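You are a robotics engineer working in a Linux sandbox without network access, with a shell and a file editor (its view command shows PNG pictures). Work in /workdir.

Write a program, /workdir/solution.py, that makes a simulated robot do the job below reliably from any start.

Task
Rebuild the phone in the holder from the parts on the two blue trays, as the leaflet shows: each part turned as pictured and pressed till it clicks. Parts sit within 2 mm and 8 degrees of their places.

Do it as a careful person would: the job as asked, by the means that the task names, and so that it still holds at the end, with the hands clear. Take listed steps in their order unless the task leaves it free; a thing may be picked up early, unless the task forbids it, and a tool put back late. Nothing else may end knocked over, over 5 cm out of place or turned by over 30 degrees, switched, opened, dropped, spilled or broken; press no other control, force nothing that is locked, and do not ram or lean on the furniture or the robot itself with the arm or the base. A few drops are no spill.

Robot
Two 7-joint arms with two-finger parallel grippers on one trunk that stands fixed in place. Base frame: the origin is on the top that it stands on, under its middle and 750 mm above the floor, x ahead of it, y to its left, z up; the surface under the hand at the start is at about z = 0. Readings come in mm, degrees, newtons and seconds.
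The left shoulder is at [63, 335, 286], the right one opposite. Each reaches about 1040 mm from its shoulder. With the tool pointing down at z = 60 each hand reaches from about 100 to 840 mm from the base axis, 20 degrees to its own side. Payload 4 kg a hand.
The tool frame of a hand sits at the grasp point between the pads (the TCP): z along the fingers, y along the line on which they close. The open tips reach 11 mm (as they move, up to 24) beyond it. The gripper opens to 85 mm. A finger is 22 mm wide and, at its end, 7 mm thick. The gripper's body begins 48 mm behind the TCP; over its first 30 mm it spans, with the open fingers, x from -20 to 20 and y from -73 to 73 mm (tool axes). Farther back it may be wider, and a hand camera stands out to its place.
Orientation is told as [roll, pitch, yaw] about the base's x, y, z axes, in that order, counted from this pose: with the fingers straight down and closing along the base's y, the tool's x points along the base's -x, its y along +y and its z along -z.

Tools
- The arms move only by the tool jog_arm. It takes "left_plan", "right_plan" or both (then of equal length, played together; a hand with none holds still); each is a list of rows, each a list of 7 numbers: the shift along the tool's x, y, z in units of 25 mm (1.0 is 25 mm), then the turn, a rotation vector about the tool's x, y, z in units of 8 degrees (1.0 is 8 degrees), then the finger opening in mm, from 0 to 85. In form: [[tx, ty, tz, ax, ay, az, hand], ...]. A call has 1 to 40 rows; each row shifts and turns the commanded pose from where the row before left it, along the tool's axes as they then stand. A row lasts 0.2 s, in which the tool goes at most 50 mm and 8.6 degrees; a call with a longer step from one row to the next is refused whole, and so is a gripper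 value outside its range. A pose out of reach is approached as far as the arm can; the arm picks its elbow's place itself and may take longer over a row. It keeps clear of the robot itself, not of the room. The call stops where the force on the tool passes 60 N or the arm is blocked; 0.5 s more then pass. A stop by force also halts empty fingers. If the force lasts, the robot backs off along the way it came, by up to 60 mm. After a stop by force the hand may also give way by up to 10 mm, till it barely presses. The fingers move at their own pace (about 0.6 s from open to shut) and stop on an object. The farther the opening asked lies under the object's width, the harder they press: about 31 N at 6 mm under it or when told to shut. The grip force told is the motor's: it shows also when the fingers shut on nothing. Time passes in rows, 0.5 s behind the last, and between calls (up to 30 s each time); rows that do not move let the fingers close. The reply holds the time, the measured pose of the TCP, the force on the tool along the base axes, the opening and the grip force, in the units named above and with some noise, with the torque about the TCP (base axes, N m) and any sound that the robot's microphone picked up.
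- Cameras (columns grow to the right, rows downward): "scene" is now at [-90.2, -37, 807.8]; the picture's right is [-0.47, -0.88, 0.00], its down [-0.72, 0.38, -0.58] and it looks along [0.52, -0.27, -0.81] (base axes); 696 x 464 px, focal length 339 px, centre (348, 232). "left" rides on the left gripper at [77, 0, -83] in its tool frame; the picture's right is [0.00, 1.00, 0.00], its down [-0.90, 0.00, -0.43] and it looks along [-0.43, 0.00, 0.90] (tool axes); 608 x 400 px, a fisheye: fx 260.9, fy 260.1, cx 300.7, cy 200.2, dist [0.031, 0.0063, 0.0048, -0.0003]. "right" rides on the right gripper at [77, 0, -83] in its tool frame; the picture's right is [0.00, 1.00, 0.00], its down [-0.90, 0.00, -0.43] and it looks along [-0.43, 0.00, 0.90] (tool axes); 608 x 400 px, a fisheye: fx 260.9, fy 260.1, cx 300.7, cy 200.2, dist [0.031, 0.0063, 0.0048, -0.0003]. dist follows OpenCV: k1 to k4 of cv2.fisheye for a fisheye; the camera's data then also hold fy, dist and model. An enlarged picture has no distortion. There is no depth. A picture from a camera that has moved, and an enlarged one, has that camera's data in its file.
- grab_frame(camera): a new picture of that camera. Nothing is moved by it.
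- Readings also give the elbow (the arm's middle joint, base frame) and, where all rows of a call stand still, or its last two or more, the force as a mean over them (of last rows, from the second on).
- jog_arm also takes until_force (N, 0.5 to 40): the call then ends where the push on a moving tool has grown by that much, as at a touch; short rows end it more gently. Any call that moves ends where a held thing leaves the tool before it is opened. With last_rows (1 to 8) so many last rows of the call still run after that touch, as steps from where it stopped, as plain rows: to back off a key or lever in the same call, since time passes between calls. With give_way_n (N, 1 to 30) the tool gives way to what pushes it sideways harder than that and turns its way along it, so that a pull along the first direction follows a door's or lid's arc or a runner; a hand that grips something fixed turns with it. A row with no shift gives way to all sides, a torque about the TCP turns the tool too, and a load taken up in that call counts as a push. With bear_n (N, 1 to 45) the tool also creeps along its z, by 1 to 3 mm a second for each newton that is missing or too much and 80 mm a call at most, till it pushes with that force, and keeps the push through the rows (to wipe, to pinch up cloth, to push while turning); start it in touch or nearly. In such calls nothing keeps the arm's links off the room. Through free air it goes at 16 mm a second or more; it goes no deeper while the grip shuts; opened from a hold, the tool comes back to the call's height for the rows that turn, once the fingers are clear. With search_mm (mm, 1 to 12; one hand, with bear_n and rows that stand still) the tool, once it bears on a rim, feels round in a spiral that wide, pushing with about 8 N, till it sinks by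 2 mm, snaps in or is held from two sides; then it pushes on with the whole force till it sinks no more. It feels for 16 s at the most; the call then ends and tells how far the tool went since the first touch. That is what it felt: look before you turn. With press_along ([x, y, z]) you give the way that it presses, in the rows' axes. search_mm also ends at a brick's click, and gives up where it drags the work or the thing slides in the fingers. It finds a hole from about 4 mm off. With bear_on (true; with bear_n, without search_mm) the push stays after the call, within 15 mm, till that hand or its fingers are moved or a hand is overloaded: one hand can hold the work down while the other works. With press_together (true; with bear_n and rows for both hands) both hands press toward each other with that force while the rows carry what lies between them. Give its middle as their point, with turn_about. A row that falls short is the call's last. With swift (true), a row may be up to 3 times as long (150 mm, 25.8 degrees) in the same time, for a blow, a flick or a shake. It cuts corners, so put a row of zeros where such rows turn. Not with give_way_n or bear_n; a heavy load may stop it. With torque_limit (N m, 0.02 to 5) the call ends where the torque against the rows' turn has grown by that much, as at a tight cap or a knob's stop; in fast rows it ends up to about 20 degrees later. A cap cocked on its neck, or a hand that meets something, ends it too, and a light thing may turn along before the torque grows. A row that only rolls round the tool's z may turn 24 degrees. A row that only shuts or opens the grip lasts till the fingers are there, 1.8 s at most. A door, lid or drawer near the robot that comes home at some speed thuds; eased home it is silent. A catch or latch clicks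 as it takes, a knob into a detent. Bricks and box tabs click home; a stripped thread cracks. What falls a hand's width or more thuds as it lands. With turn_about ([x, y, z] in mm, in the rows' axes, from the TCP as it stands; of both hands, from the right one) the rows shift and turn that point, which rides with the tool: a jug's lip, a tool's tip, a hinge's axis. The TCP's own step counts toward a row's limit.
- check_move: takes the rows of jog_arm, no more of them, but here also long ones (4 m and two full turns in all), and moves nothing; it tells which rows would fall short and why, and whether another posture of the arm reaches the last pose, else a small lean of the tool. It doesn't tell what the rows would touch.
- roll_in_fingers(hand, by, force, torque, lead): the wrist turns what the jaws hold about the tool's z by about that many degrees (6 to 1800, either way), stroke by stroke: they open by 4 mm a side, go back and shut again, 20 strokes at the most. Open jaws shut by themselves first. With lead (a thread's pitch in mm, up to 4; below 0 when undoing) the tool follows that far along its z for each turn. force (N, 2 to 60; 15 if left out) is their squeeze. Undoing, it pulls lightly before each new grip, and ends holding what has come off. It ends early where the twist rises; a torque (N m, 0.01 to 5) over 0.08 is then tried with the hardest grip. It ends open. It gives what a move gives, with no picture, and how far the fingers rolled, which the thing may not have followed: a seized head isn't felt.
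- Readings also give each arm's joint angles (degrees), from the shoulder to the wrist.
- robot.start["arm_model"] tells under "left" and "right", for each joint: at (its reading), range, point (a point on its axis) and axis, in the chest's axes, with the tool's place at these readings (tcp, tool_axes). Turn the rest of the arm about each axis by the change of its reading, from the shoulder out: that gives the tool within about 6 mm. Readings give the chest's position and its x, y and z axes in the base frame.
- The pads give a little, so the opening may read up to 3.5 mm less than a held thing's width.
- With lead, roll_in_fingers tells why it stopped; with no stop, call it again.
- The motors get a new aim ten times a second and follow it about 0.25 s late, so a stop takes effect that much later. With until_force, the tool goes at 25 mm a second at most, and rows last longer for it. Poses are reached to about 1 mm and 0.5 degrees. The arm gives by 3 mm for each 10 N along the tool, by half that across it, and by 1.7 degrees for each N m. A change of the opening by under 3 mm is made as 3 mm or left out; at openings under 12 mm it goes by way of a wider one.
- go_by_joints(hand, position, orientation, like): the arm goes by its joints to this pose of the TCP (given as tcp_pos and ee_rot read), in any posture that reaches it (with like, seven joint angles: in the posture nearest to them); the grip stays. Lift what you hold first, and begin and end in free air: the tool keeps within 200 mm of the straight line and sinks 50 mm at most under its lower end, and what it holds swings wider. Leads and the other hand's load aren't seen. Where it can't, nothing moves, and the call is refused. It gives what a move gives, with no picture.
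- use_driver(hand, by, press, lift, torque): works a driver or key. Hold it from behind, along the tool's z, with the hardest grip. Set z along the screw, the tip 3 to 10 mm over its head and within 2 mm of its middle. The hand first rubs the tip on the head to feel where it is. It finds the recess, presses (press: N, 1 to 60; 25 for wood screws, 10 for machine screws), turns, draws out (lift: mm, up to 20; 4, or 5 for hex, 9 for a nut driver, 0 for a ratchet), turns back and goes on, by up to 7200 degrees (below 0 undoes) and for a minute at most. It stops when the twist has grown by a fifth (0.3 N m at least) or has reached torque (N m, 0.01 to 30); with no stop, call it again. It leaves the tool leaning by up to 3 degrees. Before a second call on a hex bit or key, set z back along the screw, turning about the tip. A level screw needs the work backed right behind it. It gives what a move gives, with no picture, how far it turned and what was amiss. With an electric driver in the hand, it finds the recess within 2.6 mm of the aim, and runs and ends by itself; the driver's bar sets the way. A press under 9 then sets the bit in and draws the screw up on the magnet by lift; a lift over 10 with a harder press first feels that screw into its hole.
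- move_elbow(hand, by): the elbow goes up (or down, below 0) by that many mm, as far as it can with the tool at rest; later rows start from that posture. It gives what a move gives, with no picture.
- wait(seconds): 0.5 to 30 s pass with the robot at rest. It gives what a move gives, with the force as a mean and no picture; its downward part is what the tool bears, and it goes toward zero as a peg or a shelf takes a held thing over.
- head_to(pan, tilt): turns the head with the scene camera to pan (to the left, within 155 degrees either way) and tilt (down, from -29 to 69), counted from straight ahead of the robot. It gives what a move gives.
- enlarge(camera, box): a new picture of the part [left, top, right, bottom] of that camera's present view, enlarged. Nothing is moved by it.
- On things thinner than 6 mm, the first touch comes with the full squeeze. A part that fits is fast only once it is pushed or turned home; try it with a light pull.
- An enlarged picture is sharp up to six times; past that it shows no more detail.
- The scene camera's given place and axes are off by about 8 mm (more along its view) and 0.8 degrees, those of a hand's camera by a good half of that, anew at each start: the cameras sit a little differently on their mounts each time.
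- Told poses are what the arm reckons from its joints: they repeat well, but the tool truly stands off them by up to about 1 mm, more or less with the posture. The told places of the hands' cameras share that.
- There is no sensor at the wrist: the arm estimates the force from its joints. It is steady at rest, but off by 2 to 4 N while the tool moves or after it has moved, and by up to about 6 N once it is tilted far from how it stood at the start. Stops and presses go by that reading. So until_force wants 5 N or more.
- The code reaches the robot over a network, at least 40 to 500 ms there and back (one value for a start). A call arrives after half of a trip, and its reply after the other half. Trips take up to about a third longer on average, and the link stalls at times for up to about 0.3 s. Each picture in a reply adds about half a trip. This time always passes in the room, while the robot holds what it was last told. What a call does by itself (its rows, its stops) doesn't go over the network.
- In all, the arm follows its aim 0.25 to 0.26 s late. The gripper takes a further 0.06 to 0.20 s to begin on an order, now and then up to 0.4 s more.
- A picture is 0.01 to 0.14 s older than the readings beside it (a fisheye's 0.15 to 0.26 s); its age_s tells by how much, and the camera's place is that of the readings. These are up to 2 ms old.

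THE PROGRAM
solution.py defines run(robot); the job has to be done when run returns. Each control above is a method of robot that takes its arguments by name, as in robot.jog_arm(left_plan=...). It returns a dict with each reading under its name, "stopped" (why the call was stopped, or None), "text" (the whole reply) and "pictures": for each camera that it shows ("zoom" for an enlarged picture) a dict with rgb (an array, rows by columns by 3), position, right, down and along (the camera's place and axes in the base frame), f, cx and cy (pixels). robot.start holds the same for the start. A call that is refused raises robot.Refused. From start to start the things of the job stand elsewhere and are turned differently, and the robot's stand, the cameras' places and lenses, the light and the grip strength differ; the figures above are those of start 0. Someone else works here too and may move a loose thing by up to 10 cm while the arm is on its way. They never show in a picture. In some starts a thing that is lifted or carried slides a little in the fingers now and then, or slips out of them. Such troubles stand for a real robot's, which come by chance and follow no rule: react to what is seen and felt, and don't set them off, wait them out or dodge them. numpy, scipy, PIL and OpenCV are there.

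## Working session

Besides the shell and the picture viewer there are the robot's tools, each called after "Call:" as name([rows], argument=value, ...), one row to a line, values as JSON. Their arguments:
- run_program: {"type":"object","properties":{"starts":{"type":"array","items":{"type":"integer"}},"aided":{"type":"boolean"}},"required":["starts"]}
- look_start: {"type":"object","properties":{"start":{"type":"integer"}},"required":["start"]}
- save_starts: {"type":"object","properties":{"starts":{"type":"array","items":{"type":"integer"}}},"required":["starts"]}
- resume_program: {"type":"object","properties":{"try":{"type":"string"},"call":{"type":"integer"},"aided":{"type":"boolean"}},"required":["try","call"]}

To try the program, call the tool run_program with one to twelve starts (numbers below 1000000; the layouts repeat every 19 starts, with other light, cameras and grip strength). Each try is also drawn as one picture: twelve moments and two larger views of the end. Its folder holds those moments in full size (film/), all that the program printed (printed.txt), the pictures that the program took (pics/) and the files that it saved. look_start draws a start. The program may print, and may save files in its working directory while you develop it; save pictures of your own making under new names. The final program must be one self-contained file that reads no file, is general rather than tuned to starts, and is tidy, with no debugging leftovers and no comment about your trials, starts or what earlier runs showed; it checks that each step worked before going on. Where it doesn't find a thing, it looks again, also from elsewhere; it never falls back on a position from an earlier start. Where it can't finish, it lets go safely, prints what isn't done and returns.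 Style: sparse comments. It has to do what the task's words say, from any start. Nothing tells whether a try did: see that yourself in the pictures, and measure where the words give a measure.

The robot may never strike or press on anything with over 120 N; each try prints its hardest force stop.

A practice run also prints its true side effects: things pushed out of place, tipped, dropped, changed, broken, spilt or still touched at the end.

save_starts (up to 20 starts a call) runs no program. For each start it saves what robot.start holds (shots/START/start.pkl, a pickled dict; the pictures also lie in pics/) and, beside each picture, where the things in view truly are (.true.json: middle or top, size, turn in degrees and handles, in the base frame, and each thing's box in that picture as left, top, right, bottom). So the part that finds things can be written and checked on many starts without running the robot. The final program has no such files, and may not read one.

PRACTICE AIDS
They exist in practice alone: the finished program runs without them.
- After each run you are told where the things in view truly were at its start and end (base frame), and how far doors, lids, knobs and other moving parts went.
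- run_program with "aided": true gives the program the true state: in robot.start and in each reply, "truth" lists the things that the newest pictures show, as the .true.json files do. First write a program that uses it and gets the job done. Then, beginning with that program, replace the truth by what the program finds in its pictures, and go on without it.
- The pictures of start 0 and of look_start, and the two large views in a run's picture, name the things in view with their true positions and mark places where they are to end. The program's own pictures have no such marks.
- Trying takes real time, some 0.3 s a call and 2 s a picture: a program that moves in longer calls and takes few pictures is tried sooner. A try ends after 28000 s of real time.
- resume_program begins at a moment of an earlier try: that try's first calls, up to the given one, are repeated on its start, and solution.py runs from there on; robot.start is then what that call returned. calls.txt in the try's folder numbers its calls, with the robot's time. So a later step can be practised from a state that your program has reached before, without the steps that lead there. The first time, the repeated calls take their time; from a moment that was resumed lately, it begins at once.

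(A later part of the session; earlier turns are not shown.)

```bash
cd /workdir; sed -n 361,710p src/e_job.py
```

```text
    def search(self, part):
        """Looks at spot after spot, and again where something may be it. The longer it takes, the less will do."""
        bench, last, finds = self.bench, part.place[:3, 3], []
        part.aspect, part.place = part.aspects[0], raised(part.place, 500)
        try:
            for count, spot in enumerate(self.spots(part, last)):
                new = self.inspect(part, spot, False)
                merit, _, place = max(new, key=rank, default=(0, None, None))
                if 0.3 < merit < 0.5 or merit < 0.3 and not count:
                    new += self.inspect(part, place[:3, 3] if merit > 0.3 else spot, True)
                finds += new
                merit, aspect, place = max(finds, key=rank, default=(0, None, None))
                if merit > max(0.3, 0.44 - 0.02 * count):
                    break
            else:
                raise Lost(f"the {part.name} isn't to be found")
        finally:
            part.place = raised(part.place, -500)
        part.aspect = aspect
        part.taken_for.append((aspect, place[:3, 3]))
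        part.place = turned_like(bench.rest(part, place), bench.tray(part).home(part), part.period)
        if bench.at_seat(part):
            part.place = turned_like(part.place, bench.phone, part.period)

    # Choosing a hand and a grasp

    def effort(self, arm, tool):
        return tilt_of(tool) + 4 * (arm is not self.arm) + abs(wrapped(yaw_of(tool) - yaw_of(arm.aim))) / 90

    def engage(self, arm, way, opening):
        """Brings the hand to the first pose of the way, if the arm can go all of it."""
        start = arm.chain.staging(way[0])
        posture = arm.chain.posture(start)
        if not arm.chain.allows(posture) or not arm.reaches([start] + way, posture):
            return False
        for other in self.arms:
            if other is not arm:
                other.retire(other.rest)
        self.arm = arm
        if np.linalg.norm(np.delete(difference(arm.aim, way[0]), 2)) > 25 and arm.aim[2, 3] < way[0][2, 3]:
            arm.go(at_height(arm.aim, way[0][2, 3]))
        arm.opening = min(85.0, opening)
        return arm.travel(way)

    def nominal(self, part, place):
        """The grasps that have room in the phone, each with what speaks against it."""
        return [(4 * order + abs(lean) / 2, Grasp(part, *grip, flip, lean), place)
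                for (order, grip), flip, lean in product(enumerate(part.grips), (0, 180), LEANS)]

    def makeshift(self, part):
        """The same for a part that lies badly. The fingers follow its slope from side to side, or close more level."""
        options = []
        for twist, (axis, shift) in product(range(0, 360, part.period or 30), part.spare_grips()):
            place = part.place @ pose(yaw=twist)
            slope = (1 - 2 * axis) * np.degrees(np.arctan2(place[2, axis], place[2, 2]))
            rolls = {0} if abs(slope) < 3 else {0, np.clip(slope / 2, -8, 8), np.clip(slope, -15, 15)}
            for flip, lean, roll in product((0, 180), SLANTS, rolls):
                grasp = Grasp(part, axis, shift, flip, lean, roll, direct=False)
                if part.swing:
                    cost = grasp.awkwardness()
                else:
                    cost = abs(yaw_of(inverse(place) @ self.goal(grasp))) / 30
                if max(lean, tilt_of(grasp.on(place))) < (60 if part.swing else 40):
                    options.append((cost + abs(shift) / 2 + abs(lean) / 6 + abs(roll) / 2, grasp, place))
        return options

    def goal(self, grasp):
        """The seat; or the pedestal, to take the part anew from there."""
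        return self.bench.seat(grasp.part) if grasp.direct else self.bench.tray(grasp.part).home(grasp.part)

    def easiest(self, options):
        options = [(cost + self.effort(arm, grasp.on(place)), arm, grasp, place)
                   for cost, grasp, place in options for arm in self.arms]
        return [option[1:] for option in sorted(options, key=rank)]

    def plan_fetch(self, part):
        """Brings a hand over the part that can take it and set it down; tells whether there is one."""
        return (self.bench.at_home(part) and self.fetch_by(self.nominal(part, part.place))
                or self.fetch_by(self.makeshift(part)))

    def fetch_by(self, options):
        sound = []
        for cost, grasp, place in options:
            for margin, risk in ((2, 0), (0.7, 15)):
                overlap = self.bench.overlap(grasp, place, margin)
                if overlap > 0.4:
                    risk += 12 * grasp.part.failures[grasp.kind] + 20 * max(0, (0.8 if grasp.direct else 1.8) - overlap)
                    sound.append((cost + risk, grasp, place))
                    break
        for arm, grasp, place in self.easiest(sound):
            goal = self.goal(grasp)
            start, end = (grasp.on(at_height(at, CARRY)) for at in (place, goal))
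            way = [grasp.over(place), grasp.on(raised(place, -3)), start]
            grasp.detour = arm.chain.between(start, end, 500, 100)[:-1]
            if not grasp.part.swing:
                way += [*grasp.detour, end, grasp.on(goal), grasp.over(goal)]
            if self.engage(arm, way, grasp.opening):
                self.grasp, grasp.part.place = grasp, place
                return True
        return False

    def plan_press(self, part):
        for arm, grasp, seat in self.easiest(self.nominal(part, self.bench.seat(part))):
            if self.engage(arm, [grasp.over(seat), grasp.pressing(seat)], grasp.opening):
                self.grasp = grasp
                return True
        raise Trouble(f"neither arm reaches the {part.name}'s place")

    # Handling a part

    def take(self, part):
        """Feels for the ground beside the part and grips it; gives its pose in the tool's frame."""
        bench, grasp, arm = self.bench, self.grasp, self.arm
        part.failures[grasp.kind] += 1
        astride, lowest = grasp.on(part.place, arm.opening), grasp.underside(part.place)
        room = bench.room(lowest, part, 0)
        clear = apply(part.place, part.sole + [0, 0, part.top])[:, 2].max() - lowest[:, 2].min() + 4
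        arm.go(backed(astride, clear + 10), backed(astride, clear))
        arm.lower(clear + max(room, 0) + 7, 6, clear + room - 4)
        stand = arm.tcp[2, 3] - astride[2, 3]
        error = stand + room if abs(stand + room) < 2.5 else 0
        lift, place = max(0.0, stand - error - 0.4), raised(part.place, error)
        if grasp.overlap(place, lift) < 0.3:
            raise Trouble(f"the fingers don't get down beside the {part.name}")
        if error and bench.at_home(part):
            arm.levels.append(error)
        arm.go(backed(grasp.on(place, arm.opening), lift + 3))
        view = arm.look(apply(place, [0, 0, part.top]), part.shape.radius + 12)
        seen = fit([view], part.shape, place, part.doubt(3, 3, 0.2, 0.5, 0.5, 3), 2.5, 3)
        sight = view.camera[:3, 3] - place[:3, 3]
        if seen.share > 0.4 and sight[2] > 0.3 * np.linalg.norm(sight):
            off = difference(place, on_level(seen.place, view.camera[:3, 3], place[2, 3]))
            place = nudged(place, off * [1, 1, 1, 0, 0, 1])
        elif grasp.direct:
            raise Trouble(f"the {part.name} isn't between the fingers")
        part.place = raised(place, -error)
        if bench.at_home(part):
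            tray = bench.tray(part)
            tray.move(pose((place - tray.home(part))[:3, 3]) @ tray.place)
        arm.settle(backed(grasp.on(place), lift), (1.0, 0.4, 0.3))
        arm.grip(grasp.width - 4)
        if abs(arm.width - grasp.width) > 2 + abs(grasp.roll) / 8 or not arm.gripping:
            raise Trouble(f"the fingers missed the {part.name}")
        part.taken_for.clear()
        held = inverse(arm.tcp) @ place
        held[1, 3] = 0
        return held

    def lay(self, part, held):
        """Carries the part low over the table and lets go of it at its goal."""
        grasp, arm = self.grasp, self.arm

        def tool_for(height):
            goal = raised(self.goal(grasp), height)
            axes = goal[:3, :3] @ turn([0, 0, -yaw_of(pose(axes=grasp.axes) @ held)]) @ grasp.axes
            return pose(goal[:3, 3] - axes @ held[:3, 3], axes)

        gripped = held
        rise = CARRY - min(apply(part.place, part.sole)[:, 2].min(), CARRY - 6)
        try:
            arm.go(raised(arm.aim, rise), step=10)
            arm.go(*grasp.detour, tool_for(CARRY + 1 - self.goal(grasp)[2, 3]), step=15)
            for _ in range(2 * grasp.direct):
                view = arm.look(apply(arm.tcp @ held, [0, 0, part.top]), max(50, part.shape.radius + 22))
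                seen = fit([view], part.shape, arm.tcp @ gripped, part.doubt(0.4, 0.4, 1.2, 3, 3, 2), 3, 4)
                if seen.share < 0.3:
                    raise Trouble(f"the {part.name} isn't seen in the fingers")
                held = inverse(arm.tcp) @ seen.place
                if not self.watch_phone([view], part, seen.place):
                    raise Trouble("the phone isn't seen where it was")
                arm.go(tool_for(7.5))
            if not grasp.direct:
                arm.go(tool_for(10))
            for leeway in (0.55, 0.7, np.inf):
                if not arm.lower(16, 6):
                    raise Trouble(f"the {part.name} meets nothing at its place")
                miss = (arm.tcp @ held - self.goal(grasp))[:2, 3]
                if np.abs(miss).max() < leeway:
                    break
                arm.go(pose((*-miss / 2, 2.5)) @ arm.aim)
        finally:
            part.place = levelled(arm.tcp @ held)
        arm.grip(grasp.width + 4)
        arm.go(raised(arm.aim, 15), step=5)
        part.place = raised(self.goal(grasp), PROUD if grasp.direct else 0)
        part.failures[grasp.kind] -= 1

    def right(self, part, held):
        """Turns a fallen part toward upright, as far as the hand can lean, and lets go of it just over open ground."""
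        grasp, arm = self.grasp, self.arm
        load = apply(held, np.vstack([part.sole, part.sole + [0, 0, part.top]]))
        body = np.vstack([load, underside(grasp.width / 2, 3) + [0, 0, tip_length(grasp.width)]])
        height = CARRY + 5 + np.linalg.norm(load, axis=1).max()
        leans, options = np.clip(grasp.righting(), -58, 70) * np.array([1, 0.88, 0.76, 0.55, 0]), []
        for (cost, spot), yaw, lean in product(self.bench.clearings(part), range(0, 360, 20), leans):
            axes = turn([0, 0, yaw]) @ DOWN @ turn([0, lean, 0])
            tool = pose(spot - axes @ held[:3, 3], axes)
            tool = raised(tool, 1 - self.bench.room(apply(tool, body), part, 5))
            fall = apply(tool, load)[:, 2].min() - spot[2]
            cramped = any(np.linalg.norm((spot - each.chain.shoulder)[:2]) < 270 for each in self.arms)
            cost += abs(lean - leans[0]) + max(0, fall - 12) / 2 + 15 * cramped
            options.append((cost, [at_height(tool, max(height, tool[2, 3] + 25)), tool]))
        try:
            arm.go(at_height(arm.aim, height), step=10)
            options.sort(key=rank)
            options[:300] = [(cost - 10 * arm.reaches(way), way) for cost, way in options[:300]]
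            for _, (over, tool) in sorted(options, key=rank):
                if self.engage(arm, [over, tool], arm.opening):
                    break
            else:
                raise Trouble(f"the arm finds no room to turn the {part.name} over")
            arm.go(raised(tool, 9), step=10)
            arm.lower(9, 6)
        finally:
            part.place = levelled(arm.tcp @ held)
        arm.grip(grasp.width + 8)
        arm.opening = min(85.0, grasp.width + 40)
        arm.go(raised(arm.aim, 45), step=10)

    def shoves(self, part, shift, axes):
        """How the shut fingers can move a part by shift: push it from behind, or draw it by its top."""
        bench, hand, way = self.bench, underside(0), shift / np.linalg.norm(shift)
        middle, face = (apply(part.place, points + np.array([0, 0, part.rim])) for points in (0, part.sole))
        back = (middle - face) @ way
        behind = pose(middle - way * (back.max() + 3 + (7.2 if abs(way @ axes[:, 1]) > 0.5 else PAD)), axes)
        behind = raised(behind, -bench.room(apply(behind, hand), part, 1.5))
        lowest, stroke = apply(behind, hand), shift + 4 * way
        if (lowest[:, 2].min() < face[back > back.max() - 2, 2].mean() - 1.4
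                and all(bench.room(lowest + step, part, 0) > -0.5 for step in np.linspace(0, stroke, 8))):
            yield "push", 0, behind, stroke
        above = pose(middle, axes)
        if bench.room(apply(above, hand), part, 1) > 0.5:
            yield "draw", 25, raised(above, face[:, 2].max() - apply(above, hand)[:, 2].min()), shift

    def free(self, part):
        """Slides a part that can't be gripped to where it can."""
        options = []
        for shift, yaw, lean in product(self.bench.ways_out(part), (0, 90, 180, 270), (0, 10, -10)):
            axes = turn([0, 0, bearing(shift) + yaw]) @ DOWN @ turn([0, lean, 0])
            for (manner, cost, tips, stroke), arm in product(self.shoves(part, shift, axes), self.arms):
                kind = manner, round(bearing(shift) / 60)
                here = tool_at(raised(tips, 5), 0)
                cost += 30 * part.failures[kind] + np.linalg.norm(shift) / 3 + self.effort(arm, here)
                options.append((cost, arm, kind, shift, [at_height(here, 85), here, pose(stroke) @ here]))
        for _, arm, kind, shift, way in sorted(options, key=rank):
            if self.engage(arm, way, 0):
                break
        else:
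            raise Trouble(f"the {part.name} lies where the fingers can't get at it")
        part.failures[kind] += 1
        arm.go(way[1], step=10)
        arm.lower(22, 6)
        self.slide(way[2], **({"bear_n": 8} if kind[0] == "draw" else {"until_force": 15}))
        part.place = pose(0.7 * shift) @ part.place
        arm.go(at_height(arm.aim, 70))

    def slide(self, there, **options):
        """Moves the hand to over there, at the height that it has."""
        arm = self.arm
        step = max(1.5, np.linalg.norm((there - arm.aim)[:2, 3]) / 20)
        stopped = arm.play(arm.chain.between(arm.aim, at_height(there, arm.aim[2, 3]), step, 2), **options)
        if stopped or "bear_n" in options:
            arm.start_afresh()

    def press(self, part):
        """Presses with the shut fingers, harder each time, till it clicks."""
        arm = self.arm
        here, there = (self.grasp.pressing(place, part.top + 4) for place in (part.place, self.bench.seat(part)))
        arm.grip(0)
        arm.go(raised(here, 10), here)
        if np.abs(difference(here, there) / [1, 1, np.inf, 3, 3, 3]).max() > 0.7:
            arm.lower(14, 5)
            arm.play([raised(arm.aim, -1.4)] * 2)
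            self.slide(there, until_force=20)
        for force in (15, 24, 36):
            arm.lower(10 + force / 2, force)
            if arm.clicked:
                break
        arm.go(raised(arm.aim, 18))

    def install(self, part):
        """Looks where the part is and takes the next step from there, till it has clicked."""
        presses = 0
        for _ in range(30):
            try:
                ready = self.locate(part)
                if not ready and self.bench.at_home(part):
                    self.find_trays()
                    ready = self.locate(part)
                if not ready:
                    self.search(part)
                if self.bench.at_seat(part) and presses < 2:
                    if not ready:
                        self.plan_press(part)
                    presses += 1
                    self.press(part)
                    if any(arm.clicked for arm in self.arms):
                        return
                elif ready and not presses or self.plan_fetch(part):
                    presses = 0
                    for arm in self.arms:
                        arm.clicked = False
                    (self.right if part.swing else self.lay)(part, self.take(part))
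                elif self.bench.at_seat(part):
                    presses = 0
                else:
                    self.free(part)
            except Trouble as trouble:
                print(f"{part.name}: {trouble}; trying again")
                self.let_go()
        raise Lost(f"the {part.name} didn't click into its place")

    def let_go(self):
        """Sets down what the hand may hold, and rises."""
        arm = self.arm
        if arm is not None and (arm.gripping or arm.aim[2, 3] < 150):
            if arm.gripping:
                arm.lower(arm.tips[2, 3] + 3, 6, arm.tips[2, 3] - 35)
            if arm.opening > 0:
                arm.grip(arm.width + 5)
            arm.rise(at_height(arm.aim, max(arm.aim[2, 3], 80)), step=10)

    def work(self):
        self.prepare()
        while self.bench.todo:
            for arm in self.arms:
                arm.clicked = False
            self.install(self.bench.todo[0])
            self.bench.tick_off()


def run(robot):
    bench = Bench()
    job = Job(robot, bench)
    try:
        job.work()
    except (Trouble, Lost, robot.Refused) as trouble:
        print(f"Stopped: {trouble}. Not fitted: {', '.join(part.name for part in bench.todo)}.")
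        job.let_go()
    else:
        print("The phone is rebuilt.")
    for arm in job.arms:
        with suppress(Trouble):
            arm.retire(arm.rest)
```

Call:
run_program(starts=[149,143,142,131,132,134])

```text
start 149: the program ran to its end; ended at 715 s after 391 calls; force stops 0; side effects: none; picture: runs/045_start149/film.png
truly, at the start (base frame, mm): rear camera middle [275.0, -60.0, 16.0], turned -88.0 degrees; earpiece middle [278.0, -122.0, 15.0], turned -88.0 degrees; front camera middle [280.0, -182.0, 16.0], turned -88.0 degrees; main board middle [235.0, -490.0, 15.0], turned -104.0 degrees; shield can middle [219.0, -62.0, 14.0], turned -88.0 degrees; charging board middle [220.0, -124.0, 16.0], turned -88.0 degrees; loudspeaker middle [224.0, -184.0, 16.0], turned -88.0 degrees; sim reader middle [164.0, -64.0, 15.0], turned -88.0 degrees; vibration motor middle [166.0, -126.0, 15.0], turned -88.0 degrees; slim battery middle [223.0, -566.0, 16.0], turned -104.0 degrees; flex strip middle [135.0, -545.0, 15.0], turned -104.0 degrees; board cover middle [153.0, -470.0, 15.0], turned -104.0 degrees; port bracket middle [168.0, -186.0, 15.0], turned -88.0 degrees; teal back cover middle [161.0, -634.0, 16.0], turned -104.0 degrees; phone leaflet middle [505.0, -401.0, 133.0], turned -99.0 degrees; thumb nut middle [336.0, 46.0, 14.0], turned -90.0 degrees
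truly, at the end (base frame, mm): rear camera middle [301.0, -286.0, 20.0], turned -90.0 degrees; earpiece middle [301.0, -306.0, 19.0], turned -90.0 degrees; front camera middle [301.0, -320.0, 20.0], turned -90.0 degrees; main board middle [276.0, -300.0, 19.0], turned -90.0 degrees; shield can middle [282.0, -290.0, 21.0], turned -89.0 degrees; charging board middle [196.0, -290.0, 20.0], turned -91.0 degrees; loudspeaker middle [198.0, -316.0, 20.0], turned -90.0 degrees; sim reader middle [245.0, -278.0, 19.0], turned -90.0 degrees; vibration motor middle [217.0, -278.0, 19.0], turned -92.0 degrees; slim battery middle [233.0, -306.0, 20.0], turned -90.0 degrees; flex strip middle [233.0, -296.0, 21.0], turned -90.0 degrees; board cover middle [276.0, -300.0, 22.0], turned -90.0 degrees; port bracket middle [200.0, -290.0, 22.0], turned -89.0 degrees; teal back cover middle [248.0, -300.0, 22.0], turned -90.0 degrees; press leaflet middle [507.0, 330.0, 133.0], turned -90.0 degrees; phone leaflet middle [505.0, -401.0, 133.0], turned -99.0 degrees
The phone is rebuilt.
times [84, 122, 166, 224, 266, 304, 344, 387, 425, 489, 547, 582, 644, 709]

start 143: the program ran to its end; ended at 1604 s after 630 calls; force stops 0; side effects: none; picture: runs/045_start143/film.png
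truly, at the start (base frame, mm): rear camera middle [254.0, -113.0, 16.0], turned -96.0 degrees; earpiece middle [248.0, -174.0, 15.0], turned -96.0 degrees; front camera middle [242.0, -234.0, 16.0], turned -96.0 degrees; main board middle [239.0, -518.0, 15.0], turned -89.0 degrees; shield can middle [199.0, -107.0, 14.0], turned -96.0 degrees; charging board middle [191.0, -169.0, 16.0], turned -96.0 degrees; loudspeaker middle [187.0, -228.0, 16.0], turned -96.0 degrees; sim reader middle [143.0, -102.0, 15.0], turned -96.0 degrees; vibration motor middle [137.0, -163.0, 15.0], turned -96.0 degrees; slim battery middle [246.0, -595.0, 16.0], turned -89.0 degrees; flex strip middle [156.0, -597.0, 15.0], turned -89.0 degrees; board cover middle [155.0, -520.0, 15.0], turned -89.0 degrees; port bracket middle [131.0, -223.0, 15.0], turned -96.0 degrees; teal back cover middle [204.0, -677.0, 16.0], turned -89.0 degrees; thumb nut middle [386.0, -4.0, 14.0], turned -90.0 degrees; thumb nut middle [329.0, -4.0, 14.0], turned -90.0 degrees
truly, at the end (base frame, mm): rear camera middle [351.0, -337.0, 20.0], turned -90.0 degrees; earpiece middle [351.0, -357.0, 19.0], turned -90.0 degrees; front camera middle [351.0, -369.0, 20.0], turned -90.0 degrees; main board middle [327.0, -350.0, 19.0], turned -90.0 degrees; shield can middle [331.0, -340.0, 21.0], turned -91.0 degrees; charging board middle [246.0, -340.0, 20.0], turned -90.0 degrees; loudspeaker middle [248.0, -366.0, 20.0], turned -90.0 degrees; sim reader middle [295.0, -328.0, 19.0], turned -89.0 degrees; vibration motor middle [267.0, -329.0, 19.0], turned -95.0 degrees; slim battery middle [283.0, -357.0, 20.0], turned -90.0 degrees; board cover middle [327.0, -350.0, 22.0], turned -90.0 degrees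; port bracket middle [251.0, -340.0, 22.0], turned -91.0 degrees; teal back cover middle [298.0, -350.0, 22.0], turned -90.0 degrees; press leaflet middle [557.0, 280.0, 133.0], turned -90.0 degrees; phone leaflet middle [548.0, -417.0, 133.0], turned -96.0 degrees; yellow buffer middle [386.0, 50.0, 12.0], turned -90.0 degrees
sim reader: stopped in row 20 (left hand): the held thing left the too
The phone is rebuilt.
times [88, 141, 181, 227, 385, 431, 471, 529, 1372, 1415, 1464, 1506, 1553, 1599]

start 142: the program ran to its end; ended at 24 s after 7 calls; force stops 0; side effects: none; picture: runs/045_start142/film.png
truly, at the start (base frame, mm): rear camera middle [243.0, 171.0, 16.0], turned -75.0 degrees; earpiece middle [259.0, 111.0, 15.0], turned -75.0 degrees; front camera middle [274.0, 53.0, 16.0], turned -75.0 degrees; main board middle [304.0, -229.0, 15.0], turned -105.0 degrees; shield can middle [189.0, 157.0, 14.0], turned -75.0 degrees; charging board middle [203.0, 96.0, 16.0], turned -75.0 degrees; loudspeaker middle [220.0, 39.0, 16.0], turned -75.0 degrees; sim reader middle [135.0, 143.0, 15.0], turned -75.0 degrees; vibration motor middle [151.0, 83.0, 15.0], turned -75.0 degrees; slim battery middle [290.0, -305.0, 16.0], turned -105.0 degrees; flex strip middle [203.0, -282.0, 15.0], turned -105.0 degrees; board cover middle [223.0, -207.0, 15.0], turned -105.0 degrees; port bracket middle [166.0, 25.0, 15.0], turned -75.0 degrees; teal back cover middle [227.0, -372.0, 16.0], turned -105.0 degrees; phone leaflet middle [550.0, 42.0, 133.0], turned -98.0 degrees; large blue kitting tray middle [243.0, -295.0, 9.0], turned -105.0 degrees
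truly, at the end (base frame, mm): rear camera middle [243.0, 171.0, 16.0], turned -75.0 degrees; earpiece middle [259.0, 111.0, 15.0], turned -75.0 degrees; front camera middle [274.0, 53.0, 16.0], turned -75.0 degrees; main board middle [304.0, -229.0, 15.0], turned -105.0 degrees; shield can middle [189.0, 157.0, 14.0], turned -75.0 degrees; charging board middle [203.0, 96.0, 16.0], turned -75.0 degrees; loudspeaker middle [220.0, 39.0, 16.0], turned -75.0 degrees; sim reader middle [135.0, 143.0, 15.0], turned -75.0 degrees; vibration motor middle [151.0, 83.0, 15.0], turned -75.0 degrees; slim battery middle [290.0, -305.0, 16.0], turned -105.0 degrees; flex strip middle [203.0, -282.0, 15.0], turned -105.0 degrees; board cover middle [223.0, -207.0, 15.0], turned -105.0 degrees; port bracket middle [166.0, 25.0, 15.0], turned -75.0 degrees; teal back cover middle [227.0, -372.0, 16.0], turned -105.0 degrees; press leaflet middle [556.0, 580.0, 133.0], turned -90.0 degrees; yellow buffer middle [386.0, 350.0, 12.0], turned -90.0 degrees
Stopped: stopped (right hand): the arm was blocked; the commanded pose
times None

start 131: the program ran to its end; ended at 728 s after 377 calls; force stops 0; side effects: none; picture: runs/045_start131/film.png
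truly, at the start (base frame, mm): rear camera middle [350.0, 205.0, 16.0], turned -84.0 degrees; earpiece middle [356.0, 143.0, 15.0], turned -84.0 degrees; front camera middle [362.0, 83.0, 16.0], turned -84.0 degrees; main board middle [288.0, -169.0, 15.0], turned -81.0 degrees; shield can middle [294.0, 199.0, 14.0], turned -84.0 degrees; charging board middle [299.0, 137.0, 16.0], turned -84.0 degrees; loudspeaker middle [307.0, 78.0, 16.0], turned -84.0 degrees; sim reader middle [238.0, 193.0, 15.0], turned -84.0 degrees; vibration motor middle [245.0, 131.0, 15.0], turned -84.0 degrees; slim battery middle [305.0, -244.0, 16.0], turned -81.0 degrees; flex strip middle [216.0, -258.0, 15.0], turned -81.0 degrees; board cover middle [205.0, -182.0, 15.0], turned -81.0 degrees; port bracket middle [251.0, 72.0, 15.0], turned -84.0 degrees; teal back cover middle [274.0, -331.0, 16.0], turned -81.0 degrees; phone leaflet middle [560.0, -122.0, 133.0], turned -79.0 degrees; thumb nut middle [386.0, 296.0, 14.0], turned -90.0 degrees
truly, at the end (base frame, mm): rear camera middle [351.0, -37.0, 20.0], turned -90.0 degrees; earpiece middle [351.0, -57.0, 19.0], turned -90.0 degrees; front camera middle [351.0, -70.0, 20.0], turned -90.0 degrees; main board middle [326.0, -50.0, 19.0], turned -90.0 degrees; shield can middle [332.0, -40.0, 21.0], turned -91.0 degrees; charging board middle [246.0, -40.0, 20.0], turned -91.0 degrees; loudspeaker middle [248.0, -66.0, 20.0], turned -90.0 degrees; sim reader middle [295.0, -28.0, 19.0], turned -90.0 degrees; vibration motor middle [267.0, -29.0, 19.0], turned -83.0 degrees; slim battery middle [283.0, -56.0, 20.0], turned -90.0 degrees; flex strip middle [283.0, -46.0, 21.0], turned -91.0 degrees; board cover middle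 [326.0, -50.0, 22.0], turned -90.0 degrees; port bracket middle [250.0, -40.0, 22.0], turned -89.0 degrees; teal back cover middle [298.0, -50.0, 22.0], turned -90.0 degrees; press leaflet middle [557.0, 580.0, 133.0], turned -90.0 degrees; yellow buffer middle [386.0, 350.0, 12.0], turned -90.0 degrees
The phone is rebuilt.
times [94, 137, 181, 240, 283, 327, 370, 422, 470, 528, 582, 624, 670, 722]

start 132: the program ran to its end; ended at 623 s after 382 calls; force stops 0; side effects: none; picture: runs/045_start132/film.png
truly, at the start (base frame, mm): rear camera middle [260.0, 121.0, 16.0], turned -82.0 degrees; earpiece middle [268.0, 60.0, 15.0], turned -82.0 degrees; front camera middle [276.0, 0.0, 16.0], turned -82.0 degrees; main board middle [357.0, -239.0, 15.0], turned -86.0 degrees; shield can middle [204.0, 114.0, 14.0], turned -82.0 degrees; charging board middle [211.0, 52.0, 16.0], turned -82.0 degrees; loudspeaker middle [221.0, -7.0, 16.0], turned -82.0 degrees; sim reader middle [149.0, 106.0, 15.0], turned -82.0 degrees; vibration motor middle [157.0, 45.0, 15.0], turned -82.0 degrees; slim battery middle [368.0, -316.0, 16.0], turned -86.0 degrees; flex strip middle [278.0, -321.0, 15.0], turned -86.0 degrees; board cover middle [273.0, -245.0, 15.0], turned -86.0 degrees; port bracket middle [165.0, -15.0, 15.0], turned -82.0 degrees; teal back cover middle [329.0, -399.0, 16.0], turned -86.0 degrees; large blue kitting tray middle [320.0, -322.0, 9.0], turned -86.0 degrees; phone leaflet middle [576.0, -142.0, 133.0], turned -97.0 degrees
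truly, at the end (base frame, mm): rear camera middle [351.0, -86.0, 20.0], turned -90.0 degrees; earpiece middle [351.0, -106.0, 19.0], turned -90.0 degrees; front camera middle [351.0, -119.0, 20.0], turned -90.0 degrees; main board middle [327.0, -100.0, 19.0], turned -90.0 degrees; shield can middle [332.0, -90.0, 21.0], turned -90.0 degrees; charging board middle [246.0, -90.0, 20.0], turned -89.0 degrees; loudspeaker middle [248.0, -116.0, 20.0], turned -90.0 degrees; sim reader middle [296.0, -78.0, 19.0], turned -90.0 degrees; vibration motor middle [267.0, -78.0, 19.0], turned -91.0 degrees; slim battery middle [284.0, -106.0, 20.0], turned -90.0 degrees; flex strip middle [283.0, -96.0, 21.0], turned -90.0 degrees; board cover middle [327.0, -100.0, 22.0], turned -90.0 degrees; port bracket middle [251.0, -90.0, 22.0], turned -89.0 degrees; teal back cover middle [298.0, -100.0, 22.0], turned -90.0 degrees; press leaflet middle [556.0, 530.0, 133.0], turned -90.0 degrees; yellow buffer middle [386.0, 300.0, 12.0], turned -90.0 degrees
The phone is rebuilt.
times [88, 122, 165, 209, 245, 284, 321, 370, 406, 448, 491, 529, 570, 618]

start 134: the program ran to its end; ended at 655 s after 392 calls; force stops 0; side effects: none; picture: runs/045_start134/film.png
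truly, at the start (base frame, mm): rear camera middle [364.0, 342.0, 16.0], turned -96.0 degrees; earpiece middle [357.0, 281.0, 15.0], turned -96.0 degrees; front camera middle [351.0, 221.0, 16.0], turned -96.0 degrees; main board middle [235.0, -56.0, 15.0], turned -102.0 degrees; shield can middle [309.0, 348.0, 14.0], turned -96.0 degrees; charging board middle [300.0, 287.0, 16.0], turned -96.0 degrees; loudspeaker middle [295.0, 227.0, 16.0], turned -96.0 degrees; sim reader middle [253.0, 354.0, 15.0], turned -96.0 degrees; vibration motor middle [246.0, 293.0, 15.0], turned -96.0 degrees; slim battery middle [225.0, -132.0, 16.0], turned -102.0 degrees; flex strip middle [137.0, -113.0, 15.0], turned -102.0 degrees; board cover middle [153.0, -38.0, 15.0], turned -102.0 degrees; port bracket middle [240.0, 233.0, 15.0], turned -96.0 degrees; teal back cover middle [165.0, -202.0, 16.0], turned -102.0 degrees; yellow buffer middle [386.0, 500.0, 12.0], turned -90.0 degrees; thumb nut middle [386.0, 446.0, 14.0], turned -90.0 degrees
truly, at the end (base frame, mm): rear camera middle [351.0, 114.0, 20.0], turned -90.0 degrees; earpiece middle [351.0, 93.0, 19.0], turned -90.0 degrees; front camera middle [351.0, 80.0, 20.0], turned -90.0 degrees; main board middle [326.0, 100.0, 19.0], turned -90.0 degrees; shield can middle [332.0, 110.0, 21.0], turned -90.0 degrees; charging board middle [246.0, 110.0, 20.0], turned -91.0 degrees; loudspeaker middle [248.0, 84.0, 20.0], turned -90.0 degrees; sim reader middle [295.0, 122.0, 19.0], turned -90.0 degrees; vibration motor middle [267.0, 121.0, 19.0], turned -89.0 degrees; slim battery middle [283.0, 94.0, 20.0], turned -90.0 degrees; board cover middle [326.0, 100.0, 22.0], turned -90.0 degrees; port bracket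 middle [250.0, 110.0, 22.0], turned -90.0 degrees; teal back cover middle [298.0, 100.0, 22.0], turned -90.0 degrees; press leaflet middle [557.0, 730.0, 133.0], turned -90.0 degrees; yellow buffer middle [386.0, 500.0, 12.0], turned -90.0 degrees; phone leaflet middle [554.0, 45.0, 133.0], turned -80.0 degrees
The phone is rebuilt.
times [86, 120, 162, 211, 254, 289, 324, 370, 409, 449, 504, 553, 596, 649]
```

```bash
cd /workdir; ls runs/045_start142; cat runs/045_start142/calls.txt; cat runs/045_start142/log.txt | cut -c1-600; cat runs/045_start142/printed.txt; cat dev.py
```

```text
calls.txt
film
film.png
log.pkl
log.txt
pics
printed.txt
solution.py
1 0.9 s grab_frame
2 1.3 s grab_frame
3 1.6 s grab_frame
4 13.2 s go_by_joints
5 15.5 s go_by_joints
6 17.4 s jog_arm
7 24.3 s go_by_joints
Stopped: stopped (right hand): the arm was blocked; the commanded pose is now the measured one. Not fitted: earpiece, front camera, rear camera, main board, shield can, charging board, loudspeaker, vibration motor, sim reader, slim battery, flex strip, port bracket, board cover, teal back cover.
17 l retire.go tips [494.98 446.6  388.53] F [-2.3  0.1  1. ] w 85.1 0.1  ['stops so far: 1']
times None
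Stopped: stopped (right hand): the arm was blocked; the commanded pose
times None


# ---- development hooks ----
import pickle, sys, time
np.set_printoptions(precision=2, suppress=True, linewidth=220)
_out, _print = open('log.txt', 'w'), print
def print(*a):
    _print(*a, file=_out, flush=True)
    if sys._getframe(1).f_code.co_name in ('install', 'run', 'work') and not str(a[0]).startswith(('==', 'mounts', '{')) and 'on purpose' not in str(a[0]): _print(str(a[0]).replace('arm was stopped ', '')[:70], *a[1:])
LOG = {'views': [], 'fits': []}
STATE = {'part': '', 'job': None, 'n': 0, 'max': 12, 'drop': None}
def _who():
    f = sys._getframe(2)
    while f.f_code.co_name.startswith('<'): f = f.f_back
    return f.f_code.co_name
def _truth(arm):
    for t in arm.reply.get('truth') or []: STATE.setdefault('truth', {})[t['name']] = t
_look, _fit, _play, _install, _run = Arm.look, fit, Arm.play, Job.install, run
def look(self, point, reach):
    v = _look(self, point, reach); v.index = len(LOG['views'])
    LOG['views'].append(dict(tag=STATE['part'] + ' ' + _who(), side=self.side, tcp=self.tcp, width=self.width, camera=v.camera, focal=v.focal, centre=v.centre, point=point, reach=reach, jpg=cv2.imencode('.png', v.rgb)[1]))
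    return v
def fit(views, shape, guess, doubt, reach=0.0, swing=0.0, screens=(), **kw):
    s = _fit(views, shape, guess, doubt, reach, swing, screens, **kw); who = _who(); i = getattr(views[0], 'index', -1)
    if who == 'fitted': return s
    if who != 'calibrate' and not (who == 'watch_phone' and reach):
        LOG['fits'].append(dict(who=who, view=i, shape=(shape.slabs, shape.frame), slabs=shape.slabs, guess=guess, doubt=doubt, reach=reach, swing=swing, screens=[(a.slabs, b, c) for a, b, c in (*views[0].screens, *screens)], place=s.place, share=s.share))
        if who in ('recognise', 'find_trays', 'find_phone'): print(f'   v{i} {who} at {s.place[:3,3]} yaw {yaw_of(s.place):.1f} tilt {tilt_of(s.place):.1f} share {s.share:.2f}')
        else: print(f'   v{i} {who} d {difference(guess, s.place)} z {s.place[2,3]:.2f} share {s.share:.2f} n {s.count}')
    return s
_recognise = recognise
def recognise(views, aspect, spot, reach):
    out = _recognise(views, aspect, spot, reach); i = views[0].index
    for q, place in out[:2]:
        LOG['fits'].append(dict(who='recognise', view=i, swing=aspect.swing, shape=(aspect.whole.slabs, aspect.whole.frame), slabs=aspect.whole.slabs, screens=[], place=place, share=q))
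    return out
def play(self, poses, **o):
    f = sys._getframe(1); who = f.f_code.co_name; who2 = f.f_back.f_code.co_name
    if STATE['drop'] is not None and who2 == 'lay' and who == 'go' and f.f_locals['step'] == 15:
        k = max(1, int(len(poses) * STATE['drop'])); STATE['drop'] = None
        _play(self, poses[:k]); op = self.opening; self.opening = op + 9; _play(self, poses[k:k + 2] or poses[-1:]); self.opening = op; _play(self, [self.sent] * 2)
        print('DROPPED at', self.tips[:3, 3]); return 'dropped on purpose'
    st = _play(self, poses, **o); r = self.reply
    if who2 == 'right' and who == 'grip': STATE['turned'] = np.degrees(np.arccos((self.tcp @ f.f_back.f_locals['held'])[2, 2]))
    extra = [l for l in r['text'].split('\n') if not l.startswith(('time', 'left', 'right', 'chest', 'head', 'truth')) and 'as much as was asked' not in l]
    if who != 'go' or extra or st:
        print(f"{r['time']:.0f} {self.side[0]} {who2}.{who} tips {self.tips[:3,3]} F {self.reading('wrist_force')} w {self.width} {self.reading('gripper_force')} {'STOP' if st else ''} {str(extra or '')[:300]}")
    return st
def _wrap(name, after):
    old = getattr(Job, name)
    def new(self, *a):
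        t = time.process_time(); out = old(self, *a); after(self, out, time.process_time() - t, *a); return out
    setattr(Job, name, new)
def _p(place): return f'{place[:3, 3]} yaw {yaw_of(place):.1f} tilt {tilt_of(place):.1f}'
def _planned(self, ok, t, part):
    g = self.grasp
    key = ok and (self.arm.side, g.axis, int(g.shift), g.lean, round(g.roll), g.direct, part.name)
    if key != STATE.get('key'): print('  grasp', key, f'ov {self.bench.overlap(g, part.place, 0.7):.2f}' if ok else '', self.arm.reading('joint angles').round(), f'{t:.1f}s')
    STATE['key'] = key
def _located(self, ok, t, part):
    d = difference(self.bench.seat(part), part.place)
    if np.hypot(*d[:2]) < 15: print('  OFF', ok, d[[0, 1, 5]], 'level', round(self.bench.phone[2, 3], 2))
    elif not ok: print('  not located', _p(part.place))
def _inspected(self, finds, t, part, spot, cross):
    print('  INSPECT', spot[:2], f'v{len(LOG["views"]) - 2}', ' | '.join(f'{q:.2f} s{a.swing} {pl[:3, 3].round()} t{tilt_of(pl):.0f}' for q, a, pl in sorted(finds, key=rank, reverse=True)[:3]), f'{t:.1f}s')
    tr = (self.robot.grab_frame(camera=self.arm.side).get('truth') or []) if 'truth' in self.robot.start else []
    for t in tr:
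        if t['name'] == part.name: print('    truth', t['centre'], t.get('yaw'), t.get('tilt'))
_wrap('search', lambda self, out, t, part: print('  FOUND', f's{part.swing}', _p(part.place)))
_wrap('right', lambda self, out, t, part, held: print('  RIGHTED', f'({STATE["turned"]:.0f})', part.place[:3, 3], self.arm.reading('joint angles').round(), f'{t:.1f}s'))
_wrap('plan_fetch', _planned); _wrap('plan_press', _planned); _wrap('locate', _located); _wrap('inspect', _inspected)
_wrap('free', lambda self, out, t, part: print('  FREED to', _p(part.place), [k for k in part.failures if k[0] in ('push', 'draw') and part.failures[k]]))
def _count(name):
    old = getattr(Job, name)
    def new(self, *a):
        print(name.upper()); STATE['n'] += 1
        if STATE['n'] > STATE['max']: raise SystemError('dev stop')
        return old(self, *a)
    setattr(Job, name, new)
_count('search')
def install(self, part):
    STATE['part'], STATE['job'] = part.name, self; b = self.bench; STATE['n'] = 0
    if not b.done: print('mounts', [a.mount[:3, 3] for a in self.arms], 'phone', _p(b.phone), 'trays', [_p(t.place) for t in b.trays])
    print('==', part.name)
    if 'drops' in STATE: STATE['drop'] = STATE['drops'](part)
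    _install(self, part)
    STATE.setdefault('times', []).append(round(self.arm.reply['time']))
Arm.look, Arm.play, Job.install = look, play, install
def run(robot):
    try: _run(robot)
    except SystemError as e: print(e)
    finally:
        pickle.dump(LOG, open('log.pkl', 'wb')); print('times', STATE.get('times'))
```

View /workdir/runs/045_start142/film.png

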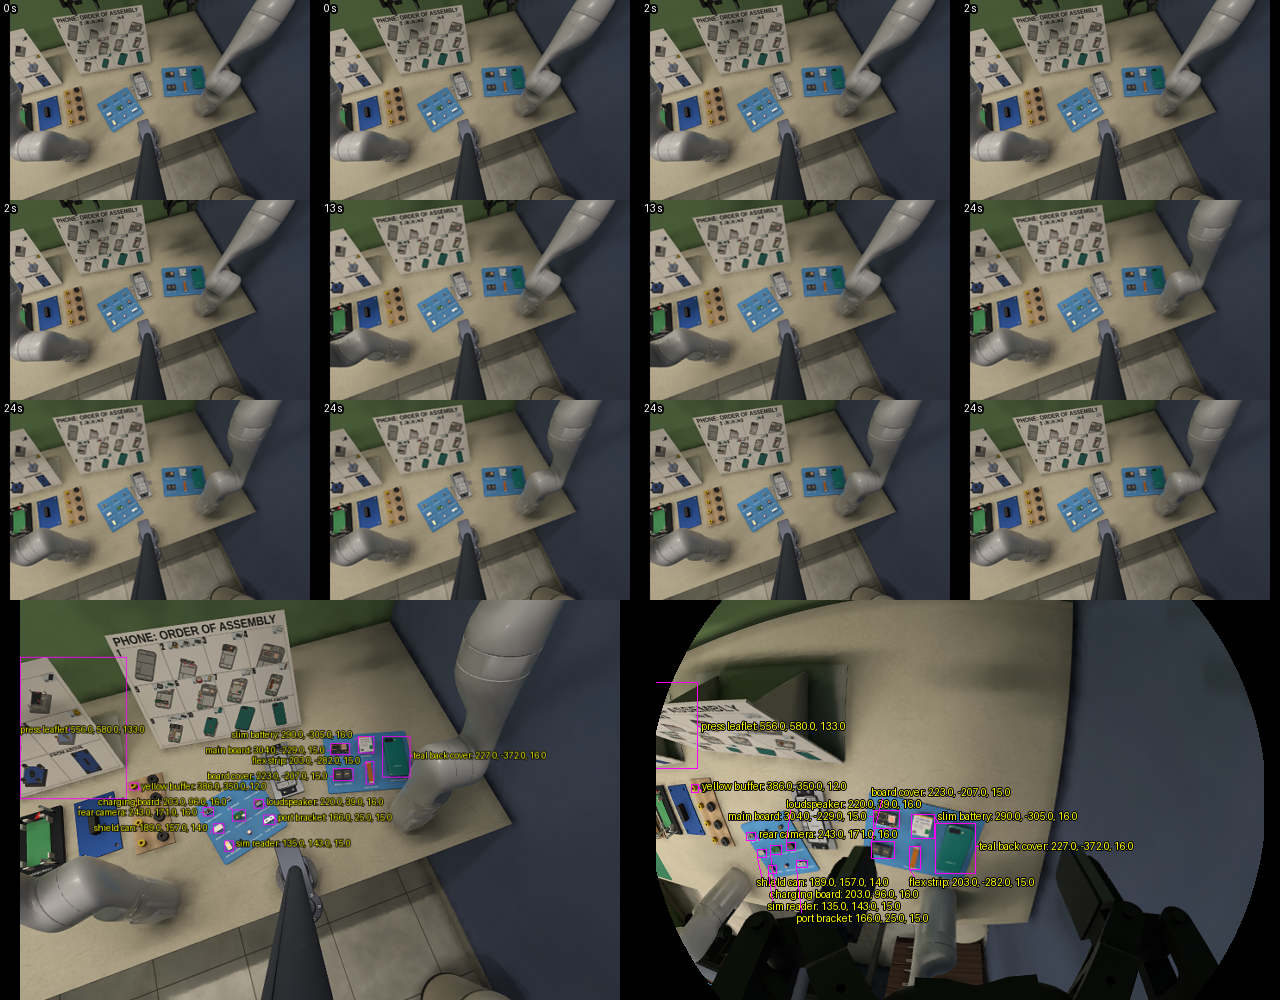

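Call:
save_starts(starts=[142,123,104])

```text
shots/142: start.pkl, pics/000_scene.true.json, pics/000_right.true.json, pics/000_left.true.json
shots/123: start.pkl, pics/000_scene.true.json, pics/000_right.true.json, pics/000_left.true.json
shots/104: start.pkl, pics/000_scene.true.json, pics/000_right.true.json, pics/000_left.true.json
```

```bash
cd /workdir; ls shots | tr '\n' ' '; ls runs/045_start142/film; grep -l "blocked" runs/*/printed.txt runs/*/log.txt 2>/dev/null
```

```text
0 1 10 104 11 12 123 13 14 142 15 16 17 18 2 3 4 5 6 7 8 9 00_0s.png
01_0s.png
02_2s.png
03_2s.png
04_2s.png
05_13s.png
06_13s.png
07_24s.png
08_24s.png
09_24s.png
10_24s.png
11_24s.png
runs/006_start11/printed.txt
runs/009_start11/printed.txt
runs/045_start142/printed.txt
runs/045_start142/log.txt
```

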